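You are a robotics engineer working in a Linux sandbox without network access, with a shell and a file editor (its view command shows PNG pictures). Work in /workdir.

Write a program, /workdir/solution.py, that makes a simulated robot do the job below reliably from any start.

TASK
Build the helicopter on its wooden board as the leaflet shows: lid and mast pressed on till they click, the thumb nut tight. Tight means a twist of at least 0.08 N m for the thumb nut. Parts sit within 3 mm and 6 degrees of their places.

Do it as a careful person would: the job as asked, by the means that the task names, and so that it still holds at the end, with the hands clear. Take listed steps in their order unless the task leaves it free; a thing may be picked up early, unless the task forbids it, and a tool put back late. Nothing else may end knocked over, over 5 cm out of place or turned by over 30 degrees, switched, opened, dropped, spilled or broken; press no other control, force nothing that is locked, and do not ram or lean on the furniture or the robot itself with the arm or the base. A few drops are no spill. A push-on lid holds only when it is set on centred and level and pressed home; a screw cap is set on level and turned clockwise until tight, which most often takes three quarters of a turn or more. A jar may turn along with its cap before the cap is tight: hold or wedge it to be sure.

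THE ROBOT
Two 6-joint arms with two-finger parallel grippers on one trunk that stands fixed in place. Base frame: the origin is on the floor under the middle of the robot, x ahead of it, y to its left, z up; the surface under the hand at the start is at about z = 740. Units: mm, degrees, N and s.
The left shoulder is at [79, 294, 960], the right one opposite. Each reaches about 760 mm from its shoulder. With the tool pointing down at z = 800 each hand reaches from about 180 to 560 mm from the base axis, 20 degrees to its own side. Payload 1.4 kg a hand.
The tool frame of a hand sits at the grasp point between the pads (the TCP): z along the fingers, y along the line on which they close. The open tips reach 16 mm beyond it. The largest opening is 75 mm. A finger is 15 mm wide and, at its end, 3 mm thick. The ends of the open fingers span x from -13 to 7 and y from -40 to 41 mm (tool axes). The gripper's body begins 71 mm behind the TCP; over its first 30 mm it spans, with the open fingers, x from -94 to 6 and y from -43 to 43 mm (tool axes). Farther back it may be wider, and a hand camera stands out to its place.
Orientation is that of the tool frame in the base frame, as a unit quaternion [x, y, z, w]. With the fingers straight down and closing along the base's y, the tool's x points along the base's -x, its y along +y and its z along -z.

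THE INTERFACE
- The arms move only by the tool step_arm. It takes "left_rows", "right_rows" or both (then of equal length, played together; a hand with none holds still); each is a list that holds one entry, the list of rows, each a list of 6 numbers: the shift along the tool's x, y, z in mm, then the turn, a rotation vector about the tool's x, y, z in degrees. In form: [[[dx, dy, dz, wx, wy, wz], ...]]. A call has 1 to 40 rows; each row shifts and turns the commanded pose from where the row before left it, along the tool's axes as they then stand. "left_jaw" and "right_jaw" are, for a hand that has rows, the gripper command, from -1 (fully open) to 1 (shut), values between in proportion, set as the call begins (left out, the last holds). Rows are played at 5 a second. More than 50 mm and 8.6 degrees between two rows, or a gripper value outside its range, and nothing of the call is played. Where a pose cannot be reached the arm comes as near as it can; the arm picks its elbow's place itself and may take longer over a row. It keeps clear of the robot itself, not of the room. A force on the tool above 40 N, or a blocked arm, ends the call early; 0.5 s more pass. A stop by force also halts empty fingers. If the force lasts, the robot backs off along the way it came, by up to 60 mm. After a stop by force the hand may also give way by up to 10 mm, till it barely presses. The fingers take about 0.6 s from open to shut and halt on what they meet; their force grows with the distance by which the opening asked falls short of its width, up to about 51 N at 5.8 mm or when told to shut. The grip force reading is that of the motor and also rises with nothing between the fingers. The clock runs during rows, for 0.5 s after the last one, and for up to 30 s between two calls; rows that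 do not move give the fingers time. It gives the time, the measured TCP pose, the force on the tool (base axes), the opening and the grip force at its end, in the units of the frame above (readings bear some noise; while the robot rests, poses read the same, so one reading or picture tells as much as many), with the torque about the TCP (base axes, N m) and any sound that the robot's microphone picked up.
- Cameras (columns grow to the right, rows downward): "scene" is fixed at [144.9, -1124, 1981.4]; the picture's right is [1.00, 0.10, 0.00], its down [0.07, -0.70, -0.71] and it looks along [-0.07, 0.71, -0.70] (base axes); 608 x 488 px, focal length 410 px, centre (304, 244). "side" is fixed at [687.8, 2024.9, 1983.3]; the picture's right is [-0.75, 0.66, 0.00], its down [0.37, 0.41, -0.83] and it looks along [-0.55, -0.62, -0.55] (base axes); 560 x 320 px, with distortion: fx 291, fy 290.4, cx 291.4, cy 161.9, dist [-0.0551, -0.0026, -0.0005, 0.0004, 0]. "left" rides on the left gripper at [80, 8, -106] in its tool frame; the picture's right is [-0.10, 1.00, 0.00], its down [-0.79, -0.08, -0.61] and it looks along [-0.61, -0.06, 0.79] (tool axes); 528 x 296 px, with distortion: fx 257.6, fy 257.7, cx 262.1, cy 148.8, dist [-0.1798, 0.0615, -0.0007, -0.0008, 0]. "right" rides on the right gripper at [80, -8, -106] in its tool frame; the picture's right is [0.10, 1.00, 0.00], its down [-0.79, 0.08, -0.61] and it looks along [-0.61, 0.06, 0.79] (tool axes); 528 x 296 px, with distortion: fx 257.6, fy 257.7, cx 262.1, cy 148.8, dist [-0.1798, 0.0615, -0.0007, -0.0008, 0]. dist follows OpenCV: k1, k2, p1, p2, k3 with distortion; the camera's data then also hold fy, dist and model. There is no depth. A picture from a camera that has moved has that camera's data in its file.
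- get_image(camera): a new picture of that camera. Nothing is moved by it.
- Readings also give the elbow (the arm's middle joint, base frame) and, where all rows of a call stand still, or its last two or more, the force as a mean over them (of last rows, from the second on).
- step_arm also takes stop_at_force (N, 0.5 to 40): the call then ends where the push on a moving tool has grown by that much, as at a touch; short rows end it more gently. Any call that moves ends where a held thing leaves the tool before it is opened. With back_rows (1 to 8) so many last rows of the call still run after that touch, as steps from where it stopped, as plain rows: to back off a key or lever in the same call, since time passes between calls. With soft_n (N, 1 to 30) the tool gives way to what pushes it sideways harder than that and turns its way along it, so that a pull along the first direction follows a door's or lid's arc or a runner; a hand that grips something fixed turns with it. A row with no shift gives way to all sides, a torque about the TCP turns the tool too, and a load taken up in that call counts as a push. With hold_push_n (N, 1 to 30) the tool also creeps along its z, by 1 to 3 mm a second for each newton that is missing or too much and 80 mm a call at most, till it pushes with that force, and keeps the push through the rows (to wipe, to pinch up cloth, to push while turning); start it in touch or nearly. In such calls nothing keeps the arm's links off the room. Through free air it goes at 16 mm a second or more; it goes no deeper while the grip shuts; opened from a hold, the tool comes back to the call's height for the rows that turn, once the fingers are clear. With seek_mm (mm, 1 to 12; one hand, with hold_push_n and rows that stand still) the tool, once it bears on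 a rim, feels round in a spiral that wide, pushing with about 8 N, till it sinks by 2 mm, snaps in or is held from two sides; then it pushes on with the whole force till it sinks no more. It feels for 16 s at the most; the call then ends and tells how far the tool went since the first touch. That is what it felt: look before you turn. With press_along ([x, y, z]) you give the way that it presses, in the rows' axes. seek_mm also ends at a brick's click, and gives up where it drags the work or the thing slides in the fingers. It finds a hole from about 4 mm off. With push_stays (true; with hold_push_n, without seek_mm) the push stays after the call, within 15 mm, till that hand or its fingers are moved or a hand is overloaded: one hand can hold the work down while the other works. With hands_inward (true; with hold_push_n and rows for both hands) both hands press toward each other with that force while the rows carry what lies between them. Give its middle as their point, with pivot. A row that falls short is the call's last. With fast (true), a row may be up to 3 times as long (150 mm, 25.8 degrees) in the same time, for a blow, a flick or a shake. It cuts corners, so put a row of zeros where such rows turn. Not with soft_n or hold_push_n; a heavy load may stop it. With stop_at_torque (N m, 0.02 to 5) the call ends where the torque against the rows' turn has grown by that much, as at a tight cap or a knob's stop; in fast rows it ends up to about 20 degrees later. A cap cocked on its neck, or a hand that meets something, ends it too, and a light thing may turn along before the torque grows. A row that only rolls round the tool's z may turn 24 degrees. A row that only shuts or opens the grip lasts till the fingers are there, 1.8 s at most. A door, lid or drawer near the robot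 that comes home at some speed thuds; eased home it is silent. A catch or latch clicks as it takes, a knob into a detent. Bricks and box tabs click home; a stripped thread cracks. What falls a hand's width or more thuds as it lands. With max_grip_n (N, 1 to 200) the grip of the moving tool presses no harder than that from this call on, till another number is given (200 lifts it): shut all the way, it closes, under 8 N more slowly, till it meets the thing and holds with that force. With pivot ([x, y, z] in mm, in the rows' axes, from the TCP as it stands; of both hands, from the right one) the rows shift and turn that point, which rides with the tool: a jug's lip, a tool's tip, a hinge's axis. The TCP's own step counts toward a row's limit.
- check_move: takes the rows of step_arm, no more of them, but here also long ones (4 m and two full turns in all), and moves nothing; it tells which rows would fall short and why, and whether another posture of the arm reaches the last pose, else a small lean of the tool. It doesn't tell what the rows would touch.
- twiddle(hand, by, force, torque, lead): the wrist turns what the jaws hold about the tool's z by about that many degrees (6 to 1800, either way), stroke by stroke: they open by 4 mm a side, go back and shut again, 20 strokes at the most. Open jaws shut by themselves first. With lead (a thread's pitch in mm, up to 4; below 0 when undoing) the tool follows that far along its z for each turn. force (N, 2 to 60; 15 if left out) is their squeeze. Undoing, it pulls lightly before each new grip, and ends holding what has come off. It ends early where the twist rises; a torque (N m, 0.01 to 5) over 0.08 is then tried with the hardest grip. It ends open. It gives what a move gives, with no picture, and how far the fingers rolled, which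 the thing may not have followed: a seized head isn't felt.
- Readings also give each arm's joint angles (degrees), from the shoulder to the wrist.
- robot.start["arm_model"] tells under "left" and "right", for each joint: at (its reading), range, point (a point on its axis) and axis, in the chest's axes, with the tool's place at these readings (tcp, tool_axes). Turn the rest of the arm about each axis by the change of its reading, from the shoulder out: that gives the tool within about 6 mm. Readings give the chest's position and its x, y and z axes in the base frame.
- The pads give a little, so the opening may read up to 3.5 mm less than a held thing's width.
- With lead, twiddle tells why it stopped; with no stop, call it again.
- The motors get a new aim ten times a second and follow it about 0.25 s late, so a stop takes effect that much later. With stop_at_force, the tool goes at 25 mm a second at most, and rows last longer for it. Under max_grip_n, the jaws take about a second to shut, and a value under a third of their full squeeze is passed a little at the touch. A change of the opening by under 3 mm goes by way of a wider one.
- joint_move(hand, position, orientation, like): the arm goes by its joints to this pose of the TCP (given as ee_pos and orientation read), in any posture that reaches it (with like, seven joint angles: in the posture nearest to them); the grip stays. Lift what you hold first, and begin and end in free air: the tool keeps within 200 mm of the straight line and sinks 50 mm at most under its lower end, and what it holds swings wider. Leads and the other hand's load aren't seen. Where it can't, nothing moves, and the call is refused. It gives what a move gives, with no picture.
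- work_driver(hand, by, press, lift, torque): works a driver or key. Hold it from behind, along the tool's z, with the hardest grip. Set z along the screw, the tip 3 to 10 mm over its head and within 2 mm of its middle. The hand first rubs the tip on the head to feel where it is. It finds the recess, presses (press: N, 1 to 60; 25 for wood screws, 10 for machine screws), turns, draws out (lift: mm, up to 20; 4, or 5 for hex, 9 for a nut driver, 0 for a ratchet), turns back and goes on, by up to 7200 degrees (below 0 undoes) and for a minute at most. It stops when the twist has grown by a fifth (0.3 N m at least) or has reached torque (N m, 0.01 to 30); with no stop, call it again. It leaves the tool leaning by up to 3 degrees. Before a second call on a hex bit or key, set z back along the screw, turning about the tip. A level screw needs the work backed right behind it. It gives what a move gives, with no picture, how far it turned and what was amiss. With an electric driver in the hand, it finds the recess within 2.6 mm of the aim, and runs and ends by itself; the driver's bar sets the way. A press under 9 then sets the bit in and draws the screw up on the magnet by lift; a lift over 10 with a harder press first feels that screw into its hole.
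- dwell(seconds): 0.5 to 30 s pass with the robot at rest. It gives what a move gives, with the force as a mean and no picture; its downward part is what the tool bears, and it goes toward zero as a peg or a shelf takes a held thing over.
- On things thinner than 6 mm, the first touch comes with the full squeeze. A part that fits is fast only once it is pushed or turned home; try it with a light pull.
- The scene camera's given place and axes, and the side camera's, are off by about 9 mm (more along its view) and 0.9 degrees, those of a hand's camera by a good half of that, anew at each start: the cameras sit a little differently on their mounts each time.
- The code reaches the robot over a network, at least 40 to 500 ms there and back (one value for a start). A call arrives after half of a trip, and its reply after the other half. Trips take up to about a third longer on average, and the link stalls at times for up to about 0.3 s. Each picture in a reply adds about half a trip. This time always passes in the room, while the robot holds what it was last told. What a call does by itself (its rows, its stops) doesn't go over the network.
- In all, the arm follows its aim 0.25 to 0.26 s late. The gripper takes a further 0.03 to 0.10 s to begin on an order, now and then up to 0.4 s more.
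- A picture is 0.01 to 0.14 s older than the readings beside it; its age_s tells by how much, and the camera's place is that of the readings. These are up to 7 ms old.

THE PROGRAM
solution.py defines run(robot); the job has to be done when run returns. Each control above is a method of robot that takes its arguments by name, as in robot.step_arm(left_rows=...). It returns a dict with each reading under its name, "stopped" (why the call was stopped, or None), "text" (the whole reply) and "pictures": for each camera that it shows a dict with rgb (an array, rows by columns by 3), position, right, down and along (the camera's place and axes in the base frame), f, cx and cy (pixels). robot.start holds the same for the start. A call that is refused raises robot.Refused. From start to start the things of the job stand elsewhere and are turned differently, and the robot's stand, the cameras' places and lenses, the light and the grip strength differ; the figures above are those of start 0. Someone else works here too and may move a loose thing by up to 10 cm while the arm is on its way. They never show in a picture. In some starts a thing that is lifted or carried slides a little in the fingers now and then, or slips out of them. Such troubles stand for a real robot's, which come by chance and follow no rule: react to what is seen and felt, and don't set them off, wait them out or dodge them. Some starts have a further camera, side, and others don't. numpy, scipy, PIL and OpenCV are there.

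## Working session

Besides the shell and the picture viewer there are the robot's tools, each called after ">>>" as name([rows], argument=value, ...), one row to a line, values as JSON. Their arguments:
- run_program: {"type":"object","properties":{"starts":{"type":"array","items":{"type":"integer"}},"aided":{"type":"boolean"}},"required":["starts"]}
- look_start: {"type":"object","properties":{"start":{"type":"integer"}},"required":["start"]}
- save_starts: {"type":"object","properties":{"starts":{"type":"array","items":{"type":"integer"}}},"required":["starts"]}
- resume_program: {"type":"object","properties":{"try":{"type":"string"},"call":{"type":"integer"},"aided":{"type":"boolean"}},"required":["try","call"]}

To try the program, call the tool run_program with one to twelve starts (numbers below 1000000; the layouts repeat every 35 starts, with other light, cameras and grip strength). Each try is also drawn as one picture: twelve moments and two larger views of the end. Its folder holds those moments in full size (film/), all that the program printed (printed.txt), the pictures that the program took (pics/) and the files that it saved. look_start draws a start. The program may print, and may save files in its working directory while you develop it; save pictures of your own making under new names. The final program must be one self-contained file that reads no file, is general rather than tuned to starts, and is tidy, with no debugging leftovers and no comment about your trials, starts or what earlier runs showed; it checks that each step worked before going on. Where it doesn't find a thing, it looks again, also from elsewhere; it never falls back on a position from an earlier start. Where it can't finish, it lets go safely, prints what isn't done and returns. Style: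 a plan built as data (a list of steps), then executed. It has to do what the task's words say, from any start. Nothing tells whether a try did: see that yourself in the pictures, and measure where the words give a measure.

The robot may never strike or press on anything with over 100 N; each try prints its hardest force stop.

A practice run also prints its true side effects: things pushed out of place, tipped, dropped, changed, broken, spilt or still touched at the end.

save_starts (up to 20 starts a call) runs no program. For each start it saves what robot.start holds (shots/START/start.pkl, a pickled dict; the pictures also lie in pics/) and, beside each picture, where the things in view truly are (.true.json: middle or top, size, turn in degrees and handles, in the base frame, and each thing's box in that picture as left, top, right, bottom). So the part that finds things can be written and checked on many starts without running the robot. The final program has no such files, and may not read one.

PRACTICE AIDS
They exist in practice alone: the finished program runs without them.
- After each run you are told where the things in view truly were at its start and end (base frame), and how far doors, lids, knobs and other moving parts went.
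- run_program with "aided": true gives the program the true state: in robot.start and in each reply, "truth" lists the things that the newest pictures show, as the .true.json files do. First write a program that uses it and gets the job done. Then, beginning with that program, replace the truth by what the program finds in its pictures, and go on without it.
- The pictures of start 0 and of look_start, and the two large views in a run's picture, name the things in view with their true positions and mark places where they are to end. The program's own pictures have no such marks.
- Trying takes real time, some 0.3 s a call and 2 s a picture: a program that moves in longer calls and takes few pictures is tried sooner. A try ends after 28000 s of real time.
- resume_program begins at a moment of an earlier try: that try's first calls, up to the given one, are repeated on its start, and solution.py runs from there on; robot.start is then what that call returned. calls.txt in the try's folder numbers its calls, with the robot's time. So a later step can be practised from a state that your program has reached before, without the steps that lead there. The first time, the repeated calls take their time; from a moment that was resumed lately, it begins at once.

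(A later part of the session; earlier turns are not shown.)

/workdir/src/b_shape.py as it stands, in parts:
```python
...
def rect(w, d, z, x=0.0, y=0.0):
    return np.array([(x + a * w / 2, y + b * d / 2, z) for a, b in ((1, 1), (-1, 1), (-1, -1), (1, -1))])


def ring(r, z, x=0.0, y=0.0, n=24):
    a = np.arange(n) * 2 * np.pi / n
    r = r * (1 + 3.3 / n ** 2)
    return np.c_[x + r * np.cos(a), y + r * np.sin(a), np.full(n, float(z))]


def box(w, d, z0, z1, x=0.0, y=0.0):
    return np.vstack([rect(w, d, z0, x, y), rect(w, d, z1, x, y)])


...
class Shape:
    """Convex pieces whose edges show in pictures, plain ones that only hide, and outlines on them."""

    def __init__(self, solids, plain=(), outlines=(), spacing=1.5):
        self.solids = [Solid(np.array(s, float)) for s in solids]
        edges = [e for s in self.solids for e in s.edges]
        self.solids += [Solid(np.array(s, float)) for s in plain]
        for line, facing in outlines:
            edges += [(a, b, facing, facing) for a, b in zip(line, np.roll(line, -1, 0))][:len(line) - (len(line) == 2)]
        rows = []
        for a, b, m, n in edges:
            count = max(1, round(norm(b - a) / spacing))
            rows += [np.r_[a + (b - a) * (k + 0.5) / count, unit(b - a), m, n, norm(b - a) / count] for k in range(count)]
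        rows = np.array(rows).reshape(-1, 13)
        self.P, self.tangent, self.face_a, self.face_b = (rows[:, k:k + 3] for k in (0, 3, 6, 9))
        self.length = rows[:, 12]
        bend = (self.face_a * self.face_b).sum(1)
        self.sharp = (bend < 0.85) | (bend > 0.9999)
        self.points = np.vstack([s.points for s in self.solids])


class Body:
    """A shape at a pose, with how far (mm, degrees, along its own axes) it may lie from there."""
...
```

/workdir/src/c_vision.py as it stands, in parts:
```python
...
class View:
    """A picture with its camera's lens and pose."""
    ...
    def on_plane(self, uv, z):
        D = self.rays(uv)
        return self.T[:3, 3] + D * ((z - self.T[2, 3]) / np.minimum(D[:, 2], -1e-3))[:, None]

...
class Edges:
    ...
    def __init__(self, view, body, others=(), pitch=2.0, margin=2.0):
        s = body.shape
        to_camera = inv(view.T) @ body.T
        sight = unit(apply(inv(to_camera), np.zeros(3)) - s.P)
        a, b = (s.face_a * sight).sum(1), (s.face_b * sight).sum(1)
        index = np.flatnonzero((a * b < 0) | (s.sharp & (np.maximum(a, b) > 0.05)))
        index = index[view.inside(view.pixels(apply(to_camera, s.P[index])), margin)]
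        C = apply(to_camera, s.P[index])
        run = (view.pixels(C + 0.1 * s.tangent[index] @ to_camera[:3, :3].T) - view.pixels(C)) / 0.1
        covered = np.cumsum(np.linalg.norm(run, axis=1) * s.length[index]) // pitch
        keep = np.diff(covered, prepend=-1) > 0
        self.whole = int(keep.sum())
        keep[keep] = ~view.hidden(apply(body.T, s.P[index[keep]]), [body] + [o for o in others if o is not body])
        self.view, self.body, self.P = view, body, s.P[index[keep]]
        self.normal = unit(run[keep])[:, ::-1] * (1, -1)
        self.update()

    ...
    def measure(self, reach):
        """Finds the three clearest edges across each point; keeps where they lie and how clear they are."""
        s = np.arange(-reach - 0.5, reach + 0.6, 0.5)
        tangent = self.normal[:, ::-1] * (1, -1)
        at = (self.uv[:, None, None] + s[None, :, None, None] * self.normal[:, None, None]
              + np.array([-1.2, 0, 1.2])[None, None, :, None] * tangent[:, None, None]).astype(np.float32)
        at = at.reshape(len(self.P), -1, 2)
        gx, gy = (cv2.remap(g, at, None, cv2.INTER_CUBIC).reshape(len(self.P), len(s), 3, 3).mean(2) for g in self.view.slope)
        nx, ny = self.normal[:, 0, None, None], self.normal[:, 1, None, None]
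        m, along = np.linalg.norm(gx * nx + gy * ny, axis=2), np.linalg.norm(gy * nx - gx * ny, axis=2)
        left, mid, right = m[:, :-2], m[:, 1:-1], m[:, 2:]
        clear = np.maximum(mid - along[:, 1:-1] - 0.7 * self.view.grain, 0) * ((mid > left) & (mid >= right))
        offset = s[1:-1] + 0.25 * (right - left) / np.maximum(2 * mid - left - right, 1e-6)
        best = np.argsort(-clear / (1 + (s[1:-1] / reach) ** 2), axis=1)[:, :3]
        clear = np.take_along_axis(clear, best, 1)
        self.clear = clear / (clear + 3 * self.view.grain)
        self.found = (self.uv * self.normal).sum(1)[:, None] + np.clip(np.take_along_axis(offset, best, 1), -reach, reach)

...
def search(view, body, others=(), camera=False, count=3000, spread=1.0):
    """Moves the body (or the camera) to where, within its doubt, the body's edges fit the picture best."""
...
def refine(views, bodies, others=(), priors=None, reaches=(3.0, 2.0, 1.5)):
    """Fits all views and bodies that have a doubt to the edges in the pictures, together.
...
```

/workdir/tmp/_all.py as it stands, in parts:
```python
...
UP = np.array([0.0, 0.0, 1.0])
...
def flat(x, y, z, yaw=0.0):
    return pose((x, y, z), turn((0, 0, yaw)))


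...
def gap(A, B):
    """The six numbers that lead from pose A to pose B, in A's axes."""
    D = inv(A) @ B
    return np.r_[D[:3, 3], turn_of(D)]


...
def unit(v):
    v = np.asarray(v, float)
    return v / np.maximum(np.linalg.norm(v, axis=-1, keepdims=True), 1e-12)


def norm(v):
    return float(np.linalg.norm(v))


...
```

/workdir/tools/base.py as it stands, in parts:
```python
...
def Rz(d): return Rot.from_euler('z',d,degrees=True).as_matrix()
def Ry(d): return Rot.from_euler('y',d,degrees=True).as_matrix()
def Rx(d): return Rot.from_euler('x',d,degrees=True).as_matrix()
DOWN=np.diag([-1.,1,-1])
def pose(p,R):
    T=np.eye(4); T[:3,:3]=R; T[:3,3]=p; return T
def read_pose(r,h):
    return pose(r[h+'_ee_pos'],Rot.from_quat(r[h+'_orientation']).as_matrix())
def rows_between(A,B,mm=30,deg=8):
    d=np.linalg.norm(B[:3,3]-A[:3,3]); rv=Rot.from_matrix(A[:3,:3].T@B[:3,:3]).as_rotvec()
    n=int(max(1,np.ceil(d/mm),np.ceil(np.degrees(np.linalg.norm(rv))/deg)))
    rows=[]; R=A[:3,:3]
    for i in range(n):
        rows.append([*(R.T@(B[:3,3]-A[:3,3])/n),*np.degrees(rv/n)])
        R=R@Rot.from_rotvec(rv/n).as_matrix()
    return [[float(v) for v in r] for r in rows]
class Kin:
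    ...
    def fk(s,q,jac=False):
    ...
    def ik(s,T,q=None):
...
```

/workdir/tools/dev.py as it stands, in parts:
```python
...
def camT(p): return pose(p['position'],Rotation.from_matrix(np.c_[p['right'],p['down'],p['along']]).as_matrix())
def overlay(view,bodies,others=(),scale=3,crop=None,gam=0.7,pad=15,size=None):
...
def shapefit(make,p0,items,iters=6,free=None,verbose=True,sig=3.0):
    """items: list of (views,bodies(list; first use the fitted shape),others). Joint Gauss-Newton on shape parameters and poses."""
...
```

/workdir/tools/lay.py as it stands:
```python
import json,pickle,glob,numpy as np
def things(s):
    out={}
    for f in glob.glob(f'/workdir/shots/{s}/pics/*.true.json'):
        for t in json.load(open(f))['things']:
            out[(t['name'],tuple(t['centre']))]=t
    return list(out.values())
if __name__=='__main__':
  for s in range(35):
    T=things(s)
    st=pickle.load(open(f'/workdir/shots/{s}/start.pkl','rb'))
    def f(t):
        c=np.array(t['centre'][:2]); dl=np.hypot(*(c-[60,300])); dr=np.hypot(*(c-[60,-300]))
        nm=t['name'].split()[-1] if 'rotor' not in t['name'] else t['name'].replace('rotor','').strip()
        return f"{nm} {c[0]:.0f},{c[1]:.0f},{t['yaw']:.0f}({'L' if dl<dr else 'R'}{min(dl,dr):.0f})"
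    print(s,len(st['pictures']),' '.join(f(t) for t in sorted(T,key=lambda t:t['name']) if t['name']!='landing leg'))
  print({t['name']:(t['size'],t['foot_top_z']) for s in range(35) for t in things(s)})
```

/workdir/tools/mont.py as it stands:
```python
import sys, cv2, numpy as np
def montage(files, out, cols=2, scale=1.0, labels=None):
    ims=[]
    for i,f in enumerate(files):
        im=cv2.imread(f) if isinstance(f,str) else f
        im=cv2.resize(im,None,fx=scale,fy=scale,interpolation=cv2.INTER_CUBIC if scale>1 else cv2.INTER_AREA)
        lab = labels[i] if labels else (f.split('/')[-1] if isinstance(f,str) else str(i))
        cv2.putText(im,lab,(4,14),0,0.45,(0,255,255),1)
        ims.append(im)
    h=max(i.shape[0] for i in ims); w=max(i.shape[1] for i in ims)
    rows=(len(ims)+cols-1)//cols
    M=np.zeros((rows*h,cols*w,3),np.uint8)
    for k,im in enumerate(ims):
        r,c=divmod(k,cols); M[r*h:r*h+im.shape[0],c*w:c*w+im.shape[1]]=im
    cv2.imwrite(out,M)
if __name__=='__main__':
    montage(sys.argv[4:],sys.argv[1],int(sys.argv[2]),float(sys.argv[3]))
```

View /workdir/tmp/m.png

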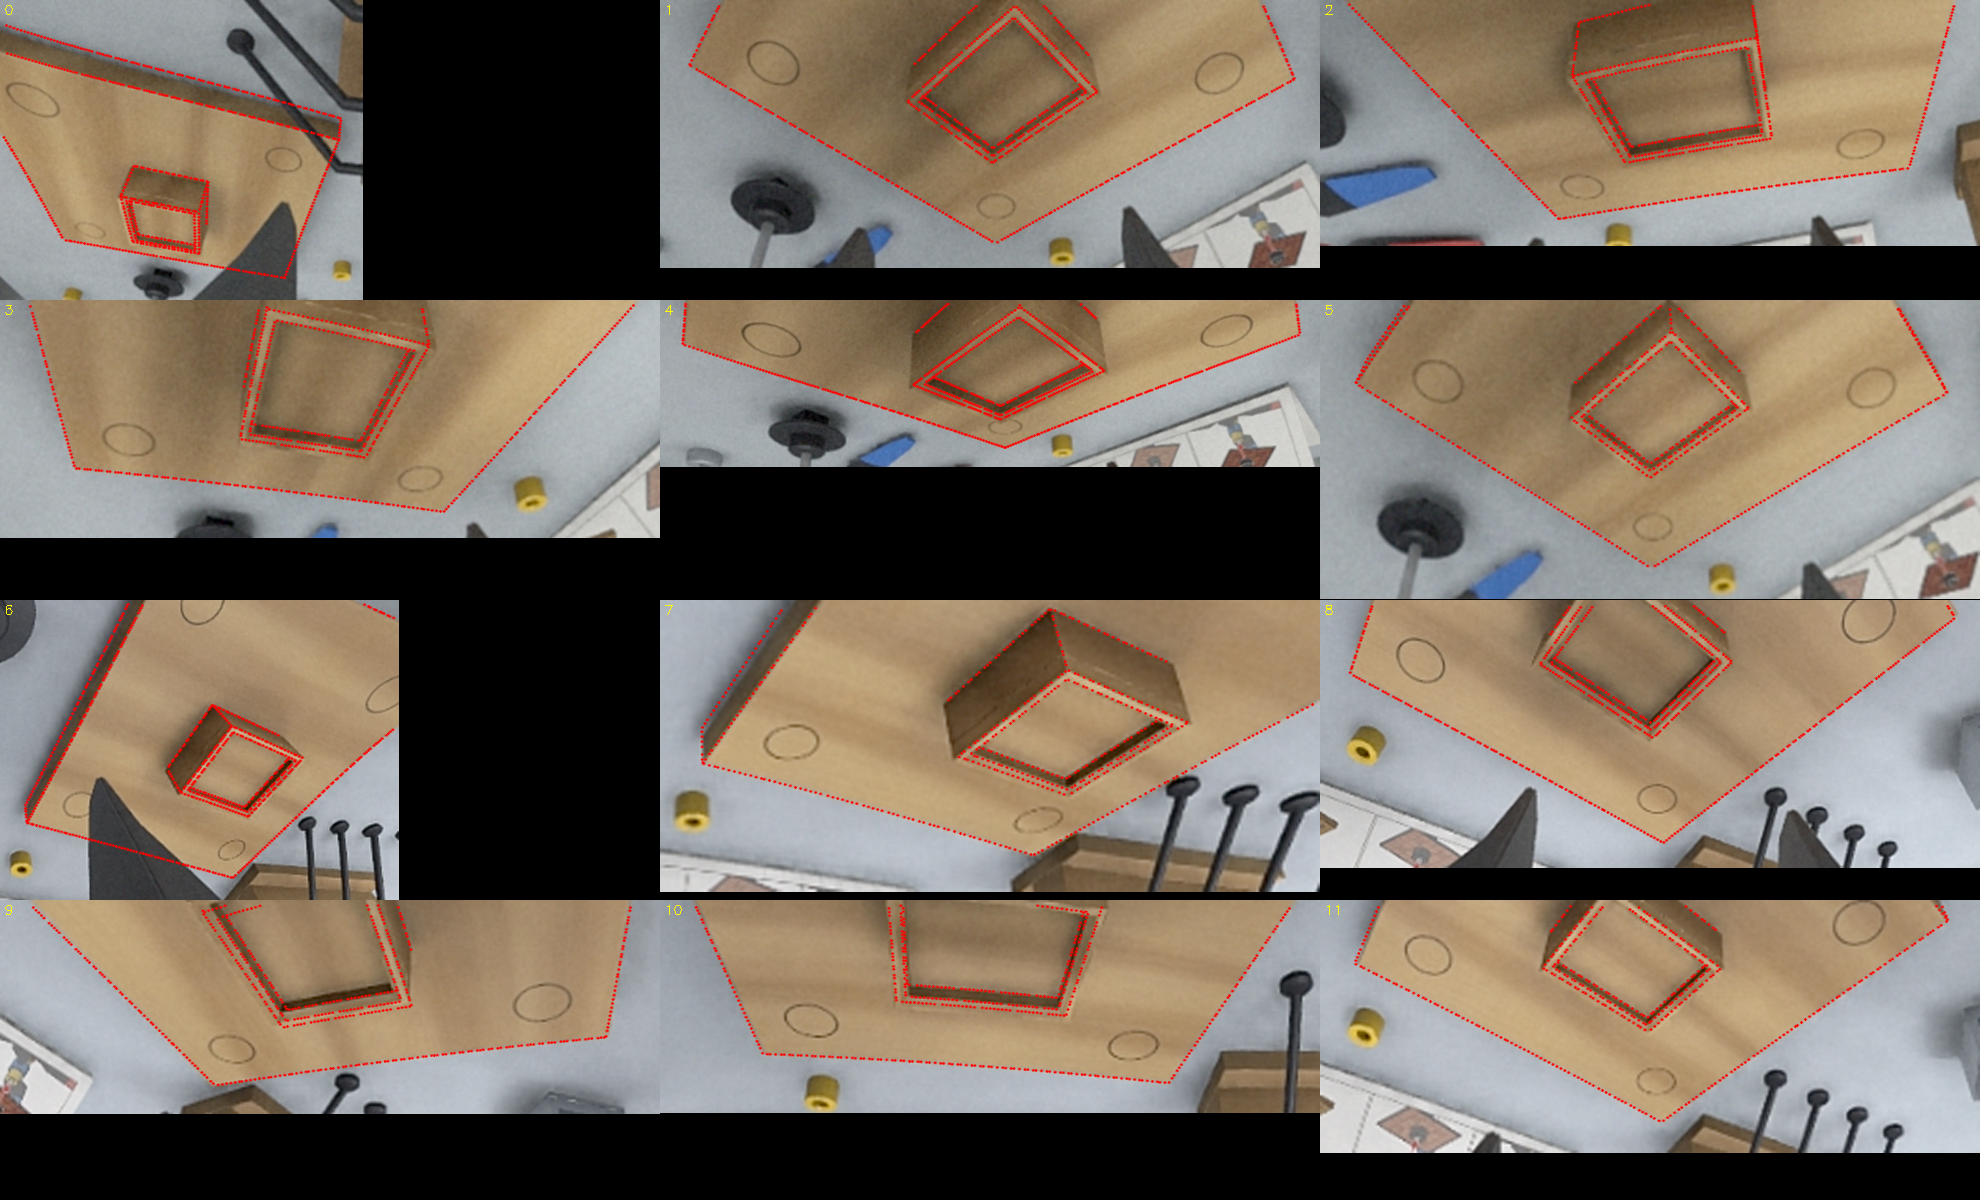

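```bash
cd /workdir && python3 - <<'E'
import re
s=open('src/b_shape.py').read()
s=s.replace('''    """Convex pieces whose edges show in pictures, plain ones that only hide, and outlines on them."""

    def __init__(self, solids, plain=(), outlines=(), spacing=1.5):''','''    """Convex pieces whose edges show in pictures, plain ones that only hide, further outlines, and drawn lines."""

    def __init__(self, solids, plain=(), outlines=(), drawn=(), spacing=1.5):''')
s=s.replace('''        edges = [e for s in self.solids for e in s.edges]''','''        edges = [(*e, 0) for s in self.solids for e in s.edges]''')
s=s.replace('''        for line, facing in outlines:
            edges += [(a, b, facing, facing) for a, b in zip(line, np.roll(line, -1, 0))][:len(line) - (len(line) == 2)]
        rows = []
        for a, b, m, n in edges:
            count = max(1, round(norm(b - a) / spacing))
            rows += [np.r_[a + (b - a) * (k + 0.5) / count, unit(b - a), m, n, norm(b - a) / count] for k in range(count)]
        rows = np.array(rows).reshape(-1, 13)
        self.P, self.tangent, self.face_a, self.face_b = (rows[:, k:k + 3] for k in (0, 3, 6, 9))
        self.length = rows[:, 12]
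''','''        for thin, lines in enumerate((outlines, drawn)):
            for line, facing in lines:
                ends = zip(line, np.roll(line, -1, 0)) if len(line) > 2 else [line]
                edges += [(a, b, facing, facing, thin) for a, b in ends]
        rows = [np.zeros((0, 14))]
        for a, b, m, n, thin in edges:
            count = max(1, round(norm(b - a) / spacing))
            rest = np.r_[unit(b - a), m, n, norm(b - a) / count, thin]
            rows.append(np.c_[a + np.outer((np.arange(count) + 0.5) / count, b - a), np.tile(rest, (count, 1))])
        rows = np.vstack(rows)
        self.P, self.tangent, self.face_a, self.face_b = (rows[:, k:k + 3] for k in (0, 3, 6, 9))
        self.length, self.thin = rows[:, 12], rows[:, 13] > 0
''')
open('src/b_shape.py','w').write(s)
s=open('src/c_vision.py').read()
s=s.replace("self.view, self.body, self.P = view, body, s.P[index[keep]]","self.view, self.body, self.P, self.thin = view, body, s.P[index[keep]], s.thin[index[keep]]")
s=s.replace("s = np.arange(-reach - 0.5, reach + 0.6, 0.5)","s = np.arange(-reach - 1.5, reach + 1.6, 0.5)")
s=s.replace('''        m, along = np.linalg.norm(gx * nx + gy * ny, axis=2), np.linalg.norm(gy * nx - gx * ny, axis=2)
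''','''        across = gx * nx + gy * ny
        groove = np.maximum(across[:, 4:] - across[:, :-4], 0).sum(2) * 0.4
        m = np.where(self.thin[:, None], groove, np.linalg.norm(across[:, 2:-2], axis=2))
        along, s = np.linalg.norm(gy * nx - gx * ny, axis=2)[:, 2:-2], s[2:-2]
''')
open('src/c_vision.py','w').write(s)
E
cat > tmp/k.py <<'E'
import sys; sys.path.insert(0,'tools')
from dev import *
L=pickle.load(open('runs/005_start0/log.pkl','rb'))
def board(t=18,w=56,d=66,pw=47,pd=57,h=50,W=220,fl=44,b0=5,c=78,r=11):
    a,b=(w+pw)/4,(d+pd)/4
    walls=[box((w-pw)/2,d,fl,h,x=s*a) for s in (1,-1)]+[box(w,(d-pd)/2,fl,h,y=s*b) for s in (1,-1)]
    S=Shape([box(W,W,b0,t),box(w,d,t,h-0.3)][:1],plain=walls+[box(w,d,t,fl)],outlines=[(rect(pw,pd,h),UP),(rect(w,d,h),UP),(rect(w,d,t),UP),(rect(pw,pd,fl),UP)]+[(np.array([p,p+(0,0,h-t)]),unit(np.sign(p)*(1,1,0))) for p in rect(w,d,t)],drawn=[(ring(r,t,x,y),UP) for x,y,_ in rect(2*c,2*c,0)])
    return S
items=[];ims=[]
p0=dict(t=22,w=55,d=65,pw=48,pd=58,h=50,W=220,fl=44,b0=6,c=78,r=11)
for i in [8,13,14,15,16,17,18,19,21,22,23,24]:
    p=L[i]['p']['pictures'][L[i]['h']]
    v=View(p,camT(p),[4,4,4,2,2,2]); b=Body(board(**p0),flat(465,-20,740)); b.fit=True
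    v.home=v.T.copy()
    s=search(v,b,camera=True,count=10000); refine([v],[b],priors=[(v,v.home)])
    items.append(([v],[b],[]))
    if i in (17,18): print(v.on_plane([(136,33),(182,168)] if 0 else [(100,100)],762))
p=shapefit(board,p0,items,free=['t','w','d','pw','pd','fl','b0','c','r'],iters=12)
print([round(float(v.match),2) for (v,),_,_ in items])
for (v,),(b,),_ in items[:8]:
    print(gap(v.home,v.T))
    ims.append(overlay(v,[b],crop=True,size=(660,300)))
i=25;ims.append(cv2.resize(L[28]['p']['pictures']['right']['rgb'][60:150,400:,::-1][::-1,::-1],None,fx=3.3,fy=3.3,interpolation=cv2.INTER_CUBIC))
montage(ims,'tmp/m.png',3)
E
python3 tmp/k.py
```

```text
[[ 371.35 -270.44  762.  ]]
[[ 583.96 -362.21  762.  ]]
t=22.34(0.09) w=54.88(0.12) d=65.34(0.12) pw=48.00(0.10) pd=58.02(0.12) fl=44.66(0.09) b0=5.56(0.23) c=79.47(0.07) r=12.13(0.06)
[0.56, 0.63, 0.59, 0.61, 0.63, 0.68, 0.65, 0.68, 0.71, 0.57, 0.76, 0.77]
[ 3.62  3.64  4.47 -0.47  0.77 -0.07]
[ 2.37 -0.23  5.47 -0.94  0.62 -0.54]
[ 3.04 -1.6   3.81 -1.08  0.57 -0.9 ]
[ 3.79  1.29  5.08 -0.72  0.27 -0.19]
[ 3.87  0.77  2.78 -0.94  0.34 -0.45]
[ 1.35  1.09  4.58 -0.88  0.79 -0.58]
[ 3.84 -2.65  1.52 -5.72 -1.11  0.47]
[ 3.96  5.7  -4.35 -5.88 -1.41  0.52]
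```

View /workdir/tmp/m.png

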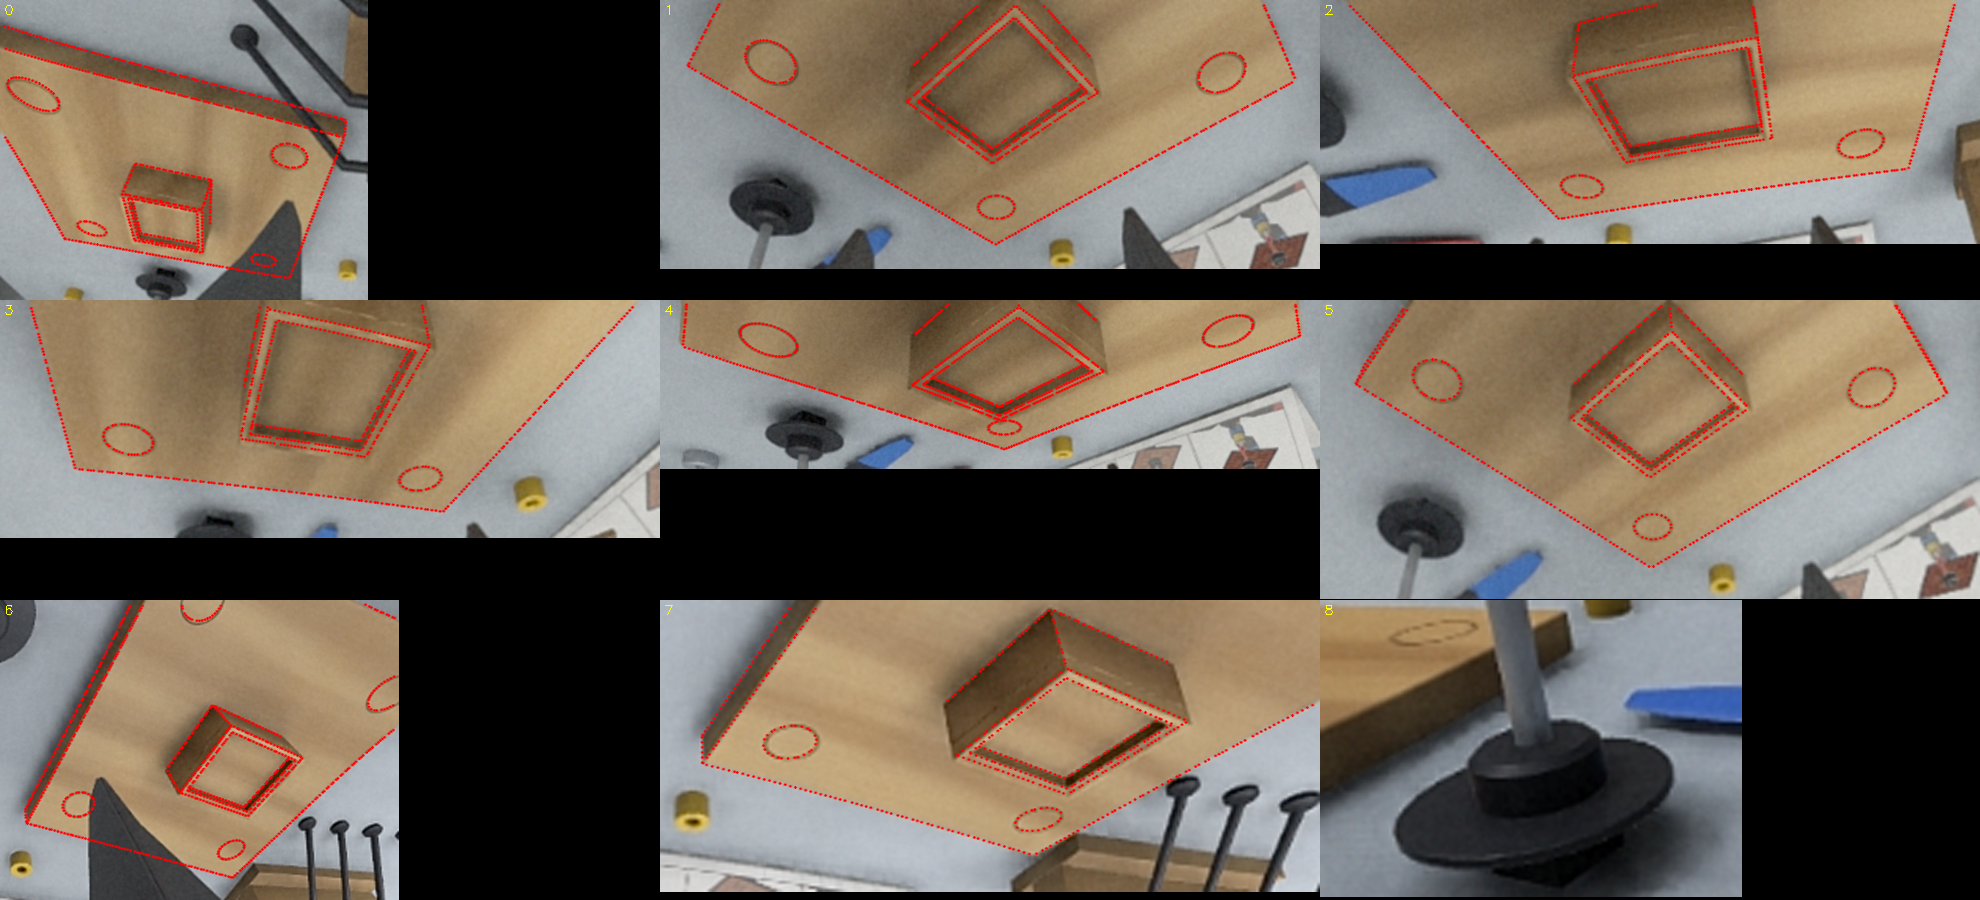

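```bash
cd /workdir && cat > tmp/explore.py <<'E'
def run(robot):
    st=robot.start
    cmd={h:read_pose(st,h) for h in ('left','right')}
    K={h:Kin(st,h) for h in cmd}
    B=np.array([t['centre'] for t in st['truth'] if t['name']=='build board'][0])
    log=[]; steps=[]; rng=np.random.default_rng(int(B[0]+B[1]))
    def go(h,T,**kw):
        rows=rows_between(cmd[h],T,45,8.4)
        r=robot.step_arm(**{h+'_rows':[rows]},**kw)
        cmd[h]=T
        if r['stopped']: print(h,np.round(T[:3,3]),r[h+'_ee_pos'],r['stopped'])
        r.pop('truth',None)
        return r
    park={h:pose([250,s*450,980],Rz(s*30)@DOWN) for h,s in (('left',1),('right',-1))}
    for h in cmd: go(h,park[h])
    for h in cmd:
        sy=300 if h=='left' else -300
        for jaw in (-0.5,0,0.5,1,-1):
            r=go(h,cmd[h],**{h+'_jaw':jaw}); r=go(h,cmd[h])
            log.append(dict(h=h,name='jaw',cmd=cmd[h],r=r,p=robot.get_image(camera=h)))
        az=np.degrees(np.arctan2(B[1]-sy,B[0]-60))
        poses=[]
        while len(poses)<16:
            yaw=rng.uniform(-100,100)
            R=Rz(az+yaw)@Ry(-rng.uniform(-15,40))@Rx(rng.uniform(-25,25))@DOWN
            off=np.radians(rng.uniform(20,40))
            loc=np.array([80,rng.uniform(-90,90),-106])+rng.uniform(210,400)*np.array([-np.sin(off),0,np.cos(off)])
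            T=pose(B-R@loc,R)
            if T[2,3]<890 or (T@[80,0,-106,1])[2]<920 or T[0,3]>B[0]+80 or T[0,3]<200 or T[1,3]*np.sign(sy)<-150: continue
            q,e=K[h].ik(T)
            if e>1 or q[2]<25 or (q-K[h].rng[:,0]).min()<8 or (K[h].rng[:,1]-q).min()<8: continue
            poses.append((q[5],T))
        for _,T in sorted(poses,key=lambda a:a[0]):
            r=go(h,T)
            log.append(dict(h=h,name='board',cmd=T,r=r,p=robot.get_image(camera=h)))
        if h=='right':
            d=np.array([np.cos(np.radians(az)),np.sin(np.radians(az)),0])
            T=pose(B+[0,0,130]-30*d,Rz(az)@Ry(-25)@DOWN)
            q0,e=K[h].ik(T); go(h,T)
            seq=np.r_[np.arange(0,2,.25),np.arange(2,-2,-.25),np.arange(-2,2,.25),[0,1,0,-1,0,3,0,-3,0,0]]
            for k,s in enumerate(seq):
                q=q0+s*np.array([1,1,1,1,1,1]); r=go(h,K[h].fk(q))
                steps.append(dict(q=q,r=r,cmd=cmd[h]))
                if k in (8,11,14,17,24,27,30,33): log.append(dict(h=h,name='board',cmd=cmd[h],r=r,p=robot.get_image(camera=h)))
        go(h,park[h])
    pickle.dump(dict(log=log,steps=steps,B=B,start=st),open('log.pkl','wb'))
E
cat tools/base.py tmp/explore.py > solution.py
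```

```text
(no output)
```

>>> run_program(starts=[3,5,9,29], aided=true)

```text
start 3: the program ran to its end; ended at 124 s after 157 calls; force stops 0; side effects: none; picture: runs/006_start3/film.png
truly, at the start (base frame, mm): fuselage middle [289.0, 126.0, 762.0], turned 121.0 degrees; flight cell middle [429.0, 354.0, 765.0], turned -84.0 degrees; flight cell middle [310.0, 33.0, 765.0], turned 15.0 degrees; landing leg middle [519.0, 327.0, 789.0], turned -161.0 degrees; landing leg middle [531.0, 290.0, 789.0], turned -161.0 degrees; landing leg middle [543.0, 254.0, 789.0], turned -161.0 degrees; landing leg middle [555.0, 218.0, 789.0], turned -161.0 degrees; red rotor middle [589.0, -345.0, 748.0], turned 86.0 degrees; mast spacer middle [291.0, -39.0, 748.0], turned -90.0 degrees; blue rotor middle [514.0, -363.0, 748.0], turned -87.0 degrees; mast spacer middle [278.0, -232.0, 748.0], turned 59.0 degrees; solar panel middle [388.0, -425.0, 748.0], turned 134.0 degrees; fuselage lid middle [422.0, 209.0, 757.0], turned 9.0 degrees; rotor mast middle [397.0, -235.0, 802.0], turned -77.0 degrees; thumb nut middle [316.0, -130.0, 747.0], turned 46.0 degrees; build board middle [465.0, -20.0, 765.0], turned -90.0 degrees
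truly, at the end (base frame, mm): fuselage middle [289.0, 126.0, 762.0], turned 121.0 degrees; flight cell middle [429.0, 354.0, 765.0], turned -84.0 degrees; flight cell middle [310.0, 33.0, 765.0], turned 15.0 degrees; landing leg middle [519.0, 327.0, 789.0], turned -161.0 degrees; landing leg middle [531.0, 290.0, 789.0], turned -161.0 degrees; landing leg middle [543.0, 254.0, 789.0], turned -161.0 degrees; landing leg middle [555.0, 218.0, 789.0], turned -161.0 degrees; red rotor middle [589.0, -345.0, 748.0], turned 86.0 degrees; blue rotor middle [514.0, -363.0, 748.0], turned -87.0 degrees; solar panel middle [388.0, -425.0, 748.0], turned 134.0 degrees; fuselage lid middle [422.0, 209.0, 757.0], turned 9.0 degrees; rotor mast middle [397.0, -235.0, 802.0], turned -77.0 degrees; leg holder middle [584.0, 288.0, 787.0], turned -71.0 degrees

start 5: the program ran to its end; ended at 129 s after 157 calls; force stops 0; side effects: none; picture: runs/006_start5/film.png
truly, at the start (base frame, mm): fuselage middle [297.0, 63.0, 762.0], turned -93.0 degrees; flight cell middle [275.0, 139.0, 765.0], turned 115.0 degrees; flight cell middle [402.0, 375.0, 765.0], turned 106.0 degrees; landing leg middle [573.0, 257.0, 789.0], turned 162.0 degrees; landing leg middle [562.0, 221.0, 789.0], turned 162.0 degrees; landing leg middle [550.0, 185.0, 789.0], turned 162.0 degrees; landing leg middle [538.0, 149.0, 789.0], turned 162.0 degrees; red rotor middle [593.0, -405.0, 748.0], turned -99.0 degrees; mast spacer middle [372.0, -354.0, 748.0], turned -19.0 degrees; blue rotor middle [473.0, -366.0, 748.0], turned -83.0 degrees; mast spacer middle [267.0, -63.0, 748.0], turned 26.0 degrees; solar panel middle [352.0, -480.0, 748.0], turned -50.0 degrees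; fuselage lid middle [379.0, 189.0, 757.0], turned -168.0 degrees; rotor mast middle [290.0, -176.0, 802.0], turned 29.0 degrees; thumb nut middle [344.0, -304.0, 747.0], turned -57.0 degrees; build board middle [465.0, -70.0, 765.0], turned -90.0 degrees
truly, at the end (base frame, mm): fuselage middle [297.0, 63.0, 762.0], turned -93.0 degrees; flight cell middle [275.0, 139.0, 765.0], turned 115.0 degrees; flight cell middle [402.0, 375.0, 765.0], turned 106.0 degrees; landing leg middle [573.0, 257.0, 789.0], turned 162.0 degrees; landing leg middle [562.0, 221.0, 789.0], turned 162.0 degrees; landing leg middle [550.0, 185.0, 789.0], turned 162.0 degrees; landing leg middle [538.0, 149.0, 789.0], turned 162.0 degrees; red rotor middle [593.0, -405.0, 748.0], turned -99.0 degrees; mast spacer middle [372.0, -354.0, 748.0], turned -19.0 degrees; blue rotor middle [473.0, -366.0, 748.0], turned -83.0 degrees; mast spacer middle [267.0, -63.0, 748.0], turned 26.0 degrees; solar panel middle [352.0, -480.0, 748.0], turned -50.0 degrees; fuselage lid middle [379.0, 189.0, 757.0], turned -168.0 degrees; rotor mast middle [290.0, -176.0, 802.0], turned 29.0 degrees; thumb nut middle [344.0, -304.0, 747.0], turned -57.0 degrees

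start 9: the program ran to its end; ended at 133 s after 157 calls; force stops 0; side effects: none; picture: runs/006_start9/film.png
truly, at the start (base frame, mm): fuselage middle [191.0, 152.0, 762.0], turned -100.0 degrees; flight cell middle [231.0, -6.0, 765.0], turned -128.0 degrees; flight cell middle [334.0, 22.0, 765.0], turned 171.0 degrees; landing leg middle [430.0, 106.0, 789.0], turned -169.0 degrees; landing leg middle [437.0, 68.0, 789.0], turned -169.0 degrees; landing leg middle [445.0, 31.0, 789.0], turned -169.0 degrees; landing leg middle [452.0, -6.0, 789.0], turned -169.0 degrees; red rotor middle [488.0, -456.0, 748.0], turned -101.0 degrees; mast spacer middle [204.0, -77.0, 748.0], turned -90.0 degrees; blue rotor middle [391.0, -479.0, 748.0], turned -90.0 degrees; mast spacer middle [194.0, -307.0, 748.0], turned 156.0 degrees; solar panel middle [283.0, -662.0, 748.0], turned -162.0 degrees; fuselage lid middle [355.0, 218.0, 757.0], turned -154.0 degrees; rotor mast middle [193.0, -219.0, 802.0], turned -87.0 degrees; thumb nut middle [226.0, -415.0, 747.0], turned -119.0 degrees; build board middle [365.0, -170.0, 765.0], turned -90.0 degrees
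truly, at the end (base frame, mm): fuselage middle [191.0, 152.0, 762.0], turned -100.0 degrees; flight cell middle [231.0, -6.0, 765.0], turned -128.0 degrees; flight cell middle [334.0, 22.0, 765.0], turned 171.0 degrees; landing leg middle [430.0, 106.0, 789.0], turned -169.0 degrees; landing leg middle [437.0, 68.0, 789.0], turned -169.0 degrees; landing leg middle [445.0, 31.0, 789.0], turned -169.0 degrees; landing leg middle [452.0, -6.0, 789.0], turned -169.0 degrees; red rotor middle [488.0, -456.0, 748.0], turned -101.0 degrees; mast spacer middle [204.0, -77.0, 748.0], turned -90.0 degrees; blue rotor middle [391.0, -479.0, 748.0], turned -90.0 degrees; mast spacer middle [194.0, -307.0, 748.0], turned 156.0 degrees; solar panel middle [283.0, -662.0, 748.0], turned -162.0 degrees; fuselage lid middle [355.0, 218.0, 757.0], turned -154.0 degrees; rotor mast middle [193.0, -219.0, 802.0], turned -87.0 degrees; thumb nut middle [226.0, -415.0, 747.0], turned -119.0 degrees; build board middle [365.0, -170.0, 765.0], turned -90.0 degrees

start 29: the program ran to its end; ended at 121 s after 157 calls; force stops 0; side effects: none; picture: runs/006_start29/film.png
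truly, at the start (base frame, mm): fuselage middle [348.0, -53.0, 762.0], turned 171.0 degrees; flight cell middle [388.0, 346.0, 765.0], turned -176.0 degrees; flight cell middle [415.0, 268.0, 765.0], turned -85.0 degrees; landing leg middle [576.0, 396.0, 789.0], turned 165.0 degrees; landing leg middle [567.0, 359.0, 789.0], turned 165.0 degrees; landing leg middle [557.0, 323.0, 789.0], turned 165.0 degrees; landing leg middle [548.0, 286.0, 789.0], turned 165.0 degrees; red rotor middle [647.0, -260.0, 748.0], turned -92.0 degrees; mast spacer middle [325.0, 41.0, 748.0], turned -176.0 degrees; blue rotor middle [568.0, -313.0, 748.0], turned -87.0 degrees; mast spacer middle [336.0, -153.0, 748.0], turned -177.0 degrees; solar panel middle [466.0, -382.0, 748.0], turned 8.0 degrees; fuselage lid middle [455.0, 192.0, 757.0], turned -175.0 degrees; rotor mast middle [417.0, -140.0, 802.0], turned -67.0 degrees; thumb nut middle [296.0, -250.0, 747.0], turned 42.0 degrees; build board middle [515.0, 30.0, 765.0], turned -90.0 degrees
truly, at the end (base frame, mm): fuselage middle [348.0, -53.0, 762.0], turned 171.0 degrees; flight cell middle [388.0, 346.0, 765.0], turned -176.0 degrees; flight cell middle [415.0, 268.0, 765.0], turned -85.0 degrees; landing leg middle [576.0, 396.0, 789.0], turned 165.0 degrees; landing leg middle [567.0, 359.0, 789.0], turned 165.0 degrees; landing leg middle [557.0, 323.0, 789.0], turned 165.0 degrees; landing leg middle [548.0, 286.0, 789.0], turned 165.0 degrees; red rotor middle [647.0, -260.0, 748.0], turned -92.0 degrees; mast spacer middle [325.0, 41.0, 748.0], turned -176.0 degrees; blue rotor middle [568.0, -313.0, 748.0], turned -87.0 degrees; mast spacer middle [336.0, -153.0, 748.0], turned -177.0 degrees; solar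 panel middle [466.0, -382.0, 748.0], turned 8.0 degrees; fuselage lid middle [455.0, 192.0, 757.0], turned -175.0 degrees; rotor mast middle [417.0, -140.0, 802.0], turned -67.0 degrees; thumb nut middle [296.0, -250.0, 747.0], turned 42.0 degrees; leg holder middle [610.0, 329.0, 787.0], turned -105.0 degrees
```

```bash
ls -l --time-style=full-iso /workdir/runs/*/log.pkl
```

```text
-rw-r--r-- 1 agent agent 16660865 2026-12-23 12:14:38.757225795 +0000 /workdir/runs/005_start0/log.pkl
-rw-r--r-- 1 agent agent 26147913 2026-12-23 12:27:34.445254145 +0000 /workdir/runs/006_start29/log.pkl
-rw-r--r-- 1 agent agent 26143925 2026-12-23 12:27:35.145254171 +0000 /workdir/runs/006_start3/log.pkl
-rw-r--r-- 1 agent agent 26146205 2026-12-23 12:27:44.485254512 +0000 /workdir/runs/006_start5/log.pkl
-rw-r--r-- 1 agent agent 26154368 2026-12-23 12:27:43.509254477 +0000 /workdir/runs/006_start9/log.pkl
```

```bash
cd /workdir && cat > tmp/k.py <<'E'
import sys; sys.path.insert(0,'tools')
from base import *
np.set_printoptions(precision=2,suppress=True,linewidth=200)
for s in (3,9):
    D=pickle.load(open(f'runs/006_start{s}/log.pkl','rb'))
    K=Kin(D['start'],'right')
    print(D['steps'][0]['q'])
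    for k,x in enumerate(D['steps']):
        r=x['r']; q=np.array(r['right_joint angles'])[[0,1,3,4,5,6]]
        qi,e=K.ik(read_pose(r,'right'),q)
        if s==3 and k%1==0 and (k<24 or k>38) or s==9 and k>38: print(f"{x['q'][0]-D['steps'][0]['q'][0]:5.2f}",q-x['q'],qi-x['q'],np.array(r['right_ee_pos'])-x['cmd'][:3,3],r['right_ft_force'])
    print(np.array([gap for gap in [np.array(l['r'][l['h']+'_ee_pos'])-Kin(D['start'],l['h']).fk(np.array(l['r'][l['h']+'_joint angles'])[[0,1,3,4,5,6]])[:3,3] for l in D['log']]]).std(0))
E
python3 tmp/k.py
```

```text
[34.65 30.68 85.82 38.5  90.   -0.  ]
 0.00 [ 0.15  0.52 -0.32  0.3   0.2   0.7 ] [ 0.15  0.55 -0.28  0.26  0.06  0.63] [-1.1   1.08 -3.  ] [3.1, 1.9, -0.3]
 0.25 [-0.    0.07  0.23 -0.25 -0.05  0.25] [ 0.02  0.05  0.28 -0.25 -0.02  0.35] [-0.62  0.15 -1.57] [0.2, 0.9, 0.9]
 0.50 [ 0.05 -0.08  0.38 -0.4  -0.2   0.  ] [ 0.03 -0.15  0.5  -0.49 -0.15  0.04] [-0.72  0.36 -1.  ] [-2.9, -4.0, -0.1]
 0.75 [-0.1  -0.03  0.23 -0.45 -0.45 -0.25] [-0.12 -0.04  0.2  -0.36 -0.48 -0.21] [ 0.29  0.51 -0.36] [-1.2, -1.2, 0.1]
 1.00 [ 0.15 -0.28  0.48 -0.5   0.   -0.1 ] [ 0.14 -0.22  0.46 -0.47  0.09 -0.04] [-0.59  0.59 -0.27] [0.3, 0.4, 1.4]
 1.25 [-0.   -0.03  0.33 -0.45 -0.05 -0.05] [ 0.03 -0.03  0.24 -0.36 -0.14 -0.1 ] [-0.15  0.62 -0.72] [0.6, 0.7, 1.1]
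 1.50 [-0.05  0.02  0.08 -0.4  -0.2   0.  ] [-0.09 -0.    0.09 -0.41 -0.11  0.02] [ 1.21  0.48 -0.11] [-1.7, -0.9, 0.2]
 1.75 [-0.2  -0.03  0.33 -0.55 -0.45 -0.35] [-0.19 -0.14  0.43 -0.64 -0.36 -0.3 ] [ 0.87 -0.21 -0.65] [-1.6, -1.5, 0.1]
 2.00 [ 0.05  0.12  0.28 -0.4  -0.1  -0.1 ] [ 0.03  0.06  0.33 -0.47 -0.05 -0.08] [-0.16  0.33 -1.73] [-4.5, -2.5, -0.6]
 1.75 [ 0.1   0.37  0.13 -0.05  0.15  0.15] [ 0.07  0.34  0.1  -0.03  0.11  0.08] [-0.93 -0.31 -2.95] [-2.8, -1.1, -0.3]
 1.50 [0.15 0.32 0.28 0.   0.3  0.4 ] [0.12 0.36 0.24 0.04 0.27 0.36] [-1.89 -0.82 -3.91] [1.9, 0.7, -1.0]
 1.25 [ 0.2   0.37 -0.17  0.15  0.45  0.35] [ 0.16  0.45 -0.24  0.17  0.4   0.33] [-0.25  0.22 -2.32] [3.8, 3.0, -1.3]
 1.00 [0.15 0.42 0.18 0.   0.5  0.2 ] [0.17 0.45 0.05 0.11 0.45 0.11] [-1.19 -0.71 -3.77] [-0.5, -0.7, -0.9]
 0.75 [ 0.1   0.67 -0.17  0.15  0.45  0.35] [ 0.05  0.69 -0.2   0.19  0.48  0.33] [-0.11 -0.99 -4.36] [-3.0, -1.9, -1.4]
 0.50 [-0.05  0.62 -0.12  0.2   0.3   0.1 ] [-0.    0.66 -0.19  0.26  0.33  0.2 ] [-0.32 -1.24 -4.3 ] [0.4, 0.1, -1.0]
 0.25 [0.1  0.47 0.13 0.05 0.35 0.15] [ 0.1   0.35  0.32 -0.07  0.41  0.15] [-1.32 -1.25 -4.27] [0.8, 1.2, -0.2]
 0.00 [ 0.15  0.52 -0.02  0.2   0.5   0.1 ] [ 0.05  0.48  0.05  0.03  0.38 -0.02] [-0.4  -1.12 -4.  ] [-0.4, -0.5, -1.9]
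-0.25 [-0.    0.47  0.03  0.15  0.05  0.15] [-0.07  0.49  0.01  0.26 -0.05  0.08] [-1.17 -1.25 -4.16] [0.5, 0.3, -1.0]
-0.50 [0.05 0.42 0.08 0.2  0.1  0.1 ] [-0.02  0.56 -0.16  0.38  0.09  0.12] [-0.91 -1.04 -3.96] [2.8, 1.5, -0.1]
-0.75 [-0.    0.47  0.03  0.15  0.15  0.15] [ 0.08  0.53 -0.09  0.24  0.27  0.17] [-0.84 -0.6  -3.91] [4.5, 3.2, 0.8]
-1.00 [0.05 0.32 0.28 0.1  0.3  0.2 ] [0.02 0.35 0.21 0.1  0.24 0.15] [-1.25 -1.31 -4.1 ] [2.1, 0.1, -0.7]
-1.25 [-0.    0.07  0.43 -0.15  0.35  0.25] [ 0.02  0.17  0.29 -0.05  0.41  0.18] [-0.64 -1.49 -2.93] [3.5, 2.4, -0.5]
-1.50 [-0.05  0.22  0.48 -0.1   0.3   0.1 ] [-0.1   0.26  0.4  -0.06  0.15  0.06] [-0.91 -2.02 -4.3 ] [-0.2, 0.2, -1.5]
-1.75 [-0.    0.27  0.13  0.05  0.25  0.15] [ 0.    0.38 -0.05  0.16  0.3   0.12] [-0.16 -1.02 -3.01] [3.7, 2.4, 0.0]
 1.75 [-0.1  -0.13  0.23 -0.45 -0.45 -0.25] [-0.09 -0.08  0.3  -0.58 -0.32 -0.2 ] [ 0.67  0.59 -0.55] [0.4, -0.2, 0.4]
 0.00 [0.25 0.02 0.78 0.   0.2  0.5 ] [ 0.23  0.01  0.74 -0.03  0.23  0.45] [-3.9  -0.82 -4.  ] [0.6, 0.2, -1.2]
 1.00 [ 0.05 -0.08  0.28 -0.6  -0.2  -0.2 ] [ 0.09 -0.09  0.19 -0.54 -0.14 -0.19] [0.51 1.59 0.13] [-0.2, -1.0, 0.8]
 0.00 [ 0.25  0.52 -0.22  0.3   0.3   0.4 ] [ 0.22  0.57 -0.29  0.33  0.25  0.43] [-1.2   0.78 -3.2 ] [1.8, 2.2, -0.3]
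-1.00 [ 0.15  0.32  0.28 -0.2   0.5   0.4 ] [ 0.19  0.29  0.22 -0.18  0.56  0.43] [-0.65 -0.11 -3.3 ] [2.4, 2.9, -0.4]
 0.00 [-0.05  0.12 -0.02 -0.4  -0.3  -0.3 ] [-0.05  0.15  0.   -0.36 -0.2  -0.29] [ 1.1   0.68 -0.8 ] [0.8, 0.9, 0.8]
 3.00 [ 0.15 -0.18  0.18 -0.3  -0.1  -0.1 ] [ 0.22 -0.11  0.22 -0.31 -0.03 -0.11] [-0.77  1.46 -0.1 ] [1.7, 0.4, -0.1]
 0.00 [ 0.05  0.42 -0.02  0.    0.3   0.5 ] [ 0.03  0.47  0.06 -0.04  0.26  0.47] [-0.5  -0.52 -3.9 ] [-0.2, 1.2, -2.0]
-3.00 [ 0.05  0.42 -0.02  0.4   0.3   0.2 ] [0.01 0.37 0.06 0.36 0.31 0.22] [-1.23 -1.51 -4.04] [3.2, 2.5, -1.2]
 0.00 [-0.15 -0.08  0.18 -0.5   0.   -0.3 ] [-0.1  -0.13  0.21 -0.58  0.01 -0.27] [ 1.8  -0.02  0.5 ] [-0.7, -0.3, 2.0]
 0.00 [-0.15 -0.08  0.28 -0.5   0.   -0.3 ] [-0.13 -0.04  0.23 -0.47 -0.07 -0.29] [ 1.3  -0.42 -0.4 ] [-1.2, -0.2, 1.6]
[0.21 0.27 0.28]
[ 23.12  -3.24 128.43  29.81  90.01   0.03]
 1.75 [-0.07 -0.21  0.12 -0.16 -0.06 -0.28] [-0.12 -0.26  0.15 -0.22 -0.14 -0.28] [ 0.52 -0.2   0.64] [-1.9, -2.1, -0.7]
 0.00 [-0.22  0.04  0.07  0.39 -0.01  0.07] [-0.26  0.    0.07  0.4  -0.1   0.07] [-1.5  -1.74 -0.8 ] [0.0, -0.1, -0.7]
 1.00 [-0.02 -0.36  0.17 -0.21 -0.11 -0.43] [-0.01 -0.33  0.19 -0.21 -0.11 -0.38] [0.17 0.07 0.81] [-0.8, -0.4, -0.2]
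 0.00 [-0.02  0.24 -0.23  0.59  0.39  0.17] [ 0.06  0.23 -0.14  0.48  0.47  0.26] [-1.   -1.34 -0.9 ] [1.1, 1.1, -1.1]
-1.00 [-0.12  0.14  0.07  0.19  0.19  0.07] [-0.06  0.11  0.09  0.2   0.14  0.17] [-1.09 -1.11 -1.31] [1.0, 0.7, 0.5]
 0.00 [-0.22 -0.16 -0.13 -0.11 -0.31 -0.63] [-0.25 -0.18 -0.22  0.02 -0.32 -0.63] [ 1.6  -0.24  2.  ] [0.9, 0.6, 0.1]
 3.00 [-0.12 -0.26 -0.03 -0.21 -0.11 -0.33] [-0.03 -0.25 -0.04 -0.17 -0.06 -0.22] [1.32 0.49 1.34] [0.3, -0.6, 0.7]
 0.00 [-0.12  0.04  0.17  0.19  0.19 -0.23] [-0.05  0.07  0.09  0.26  0.26 -0.17] [-1.1  -1.74 -1.1 ] [0.7, -0.3, -2.1]
-3.00 [-0.02  0.04 -0.03  0.39  0.09  0.07] [ 0.01  0.15 -0.1   0.48  0.1   0.1 ] [-1.32 -0.66 -1.08] [-1.5, -1.1, -1.5]
 0.00 [-0.12 -0.36  0.07 -0.21 -0.21 -0.43] [-0.08 -0.34  0.03 -0.18 -0.23 -0.48] [0.9  0.26 1.7 ] [0.9, -0.5, 1.1]
 0.00 [-0.12 -0.26  0.07 -0.21 -0.31 -0.43] [-0.13 -0.32  0.09 -0.17 -0.38 -0.5 ] [0.5  0.26 1.3 ] [-0.1, 0.0, 0.7]
[0.24 0.22 0.26]
```

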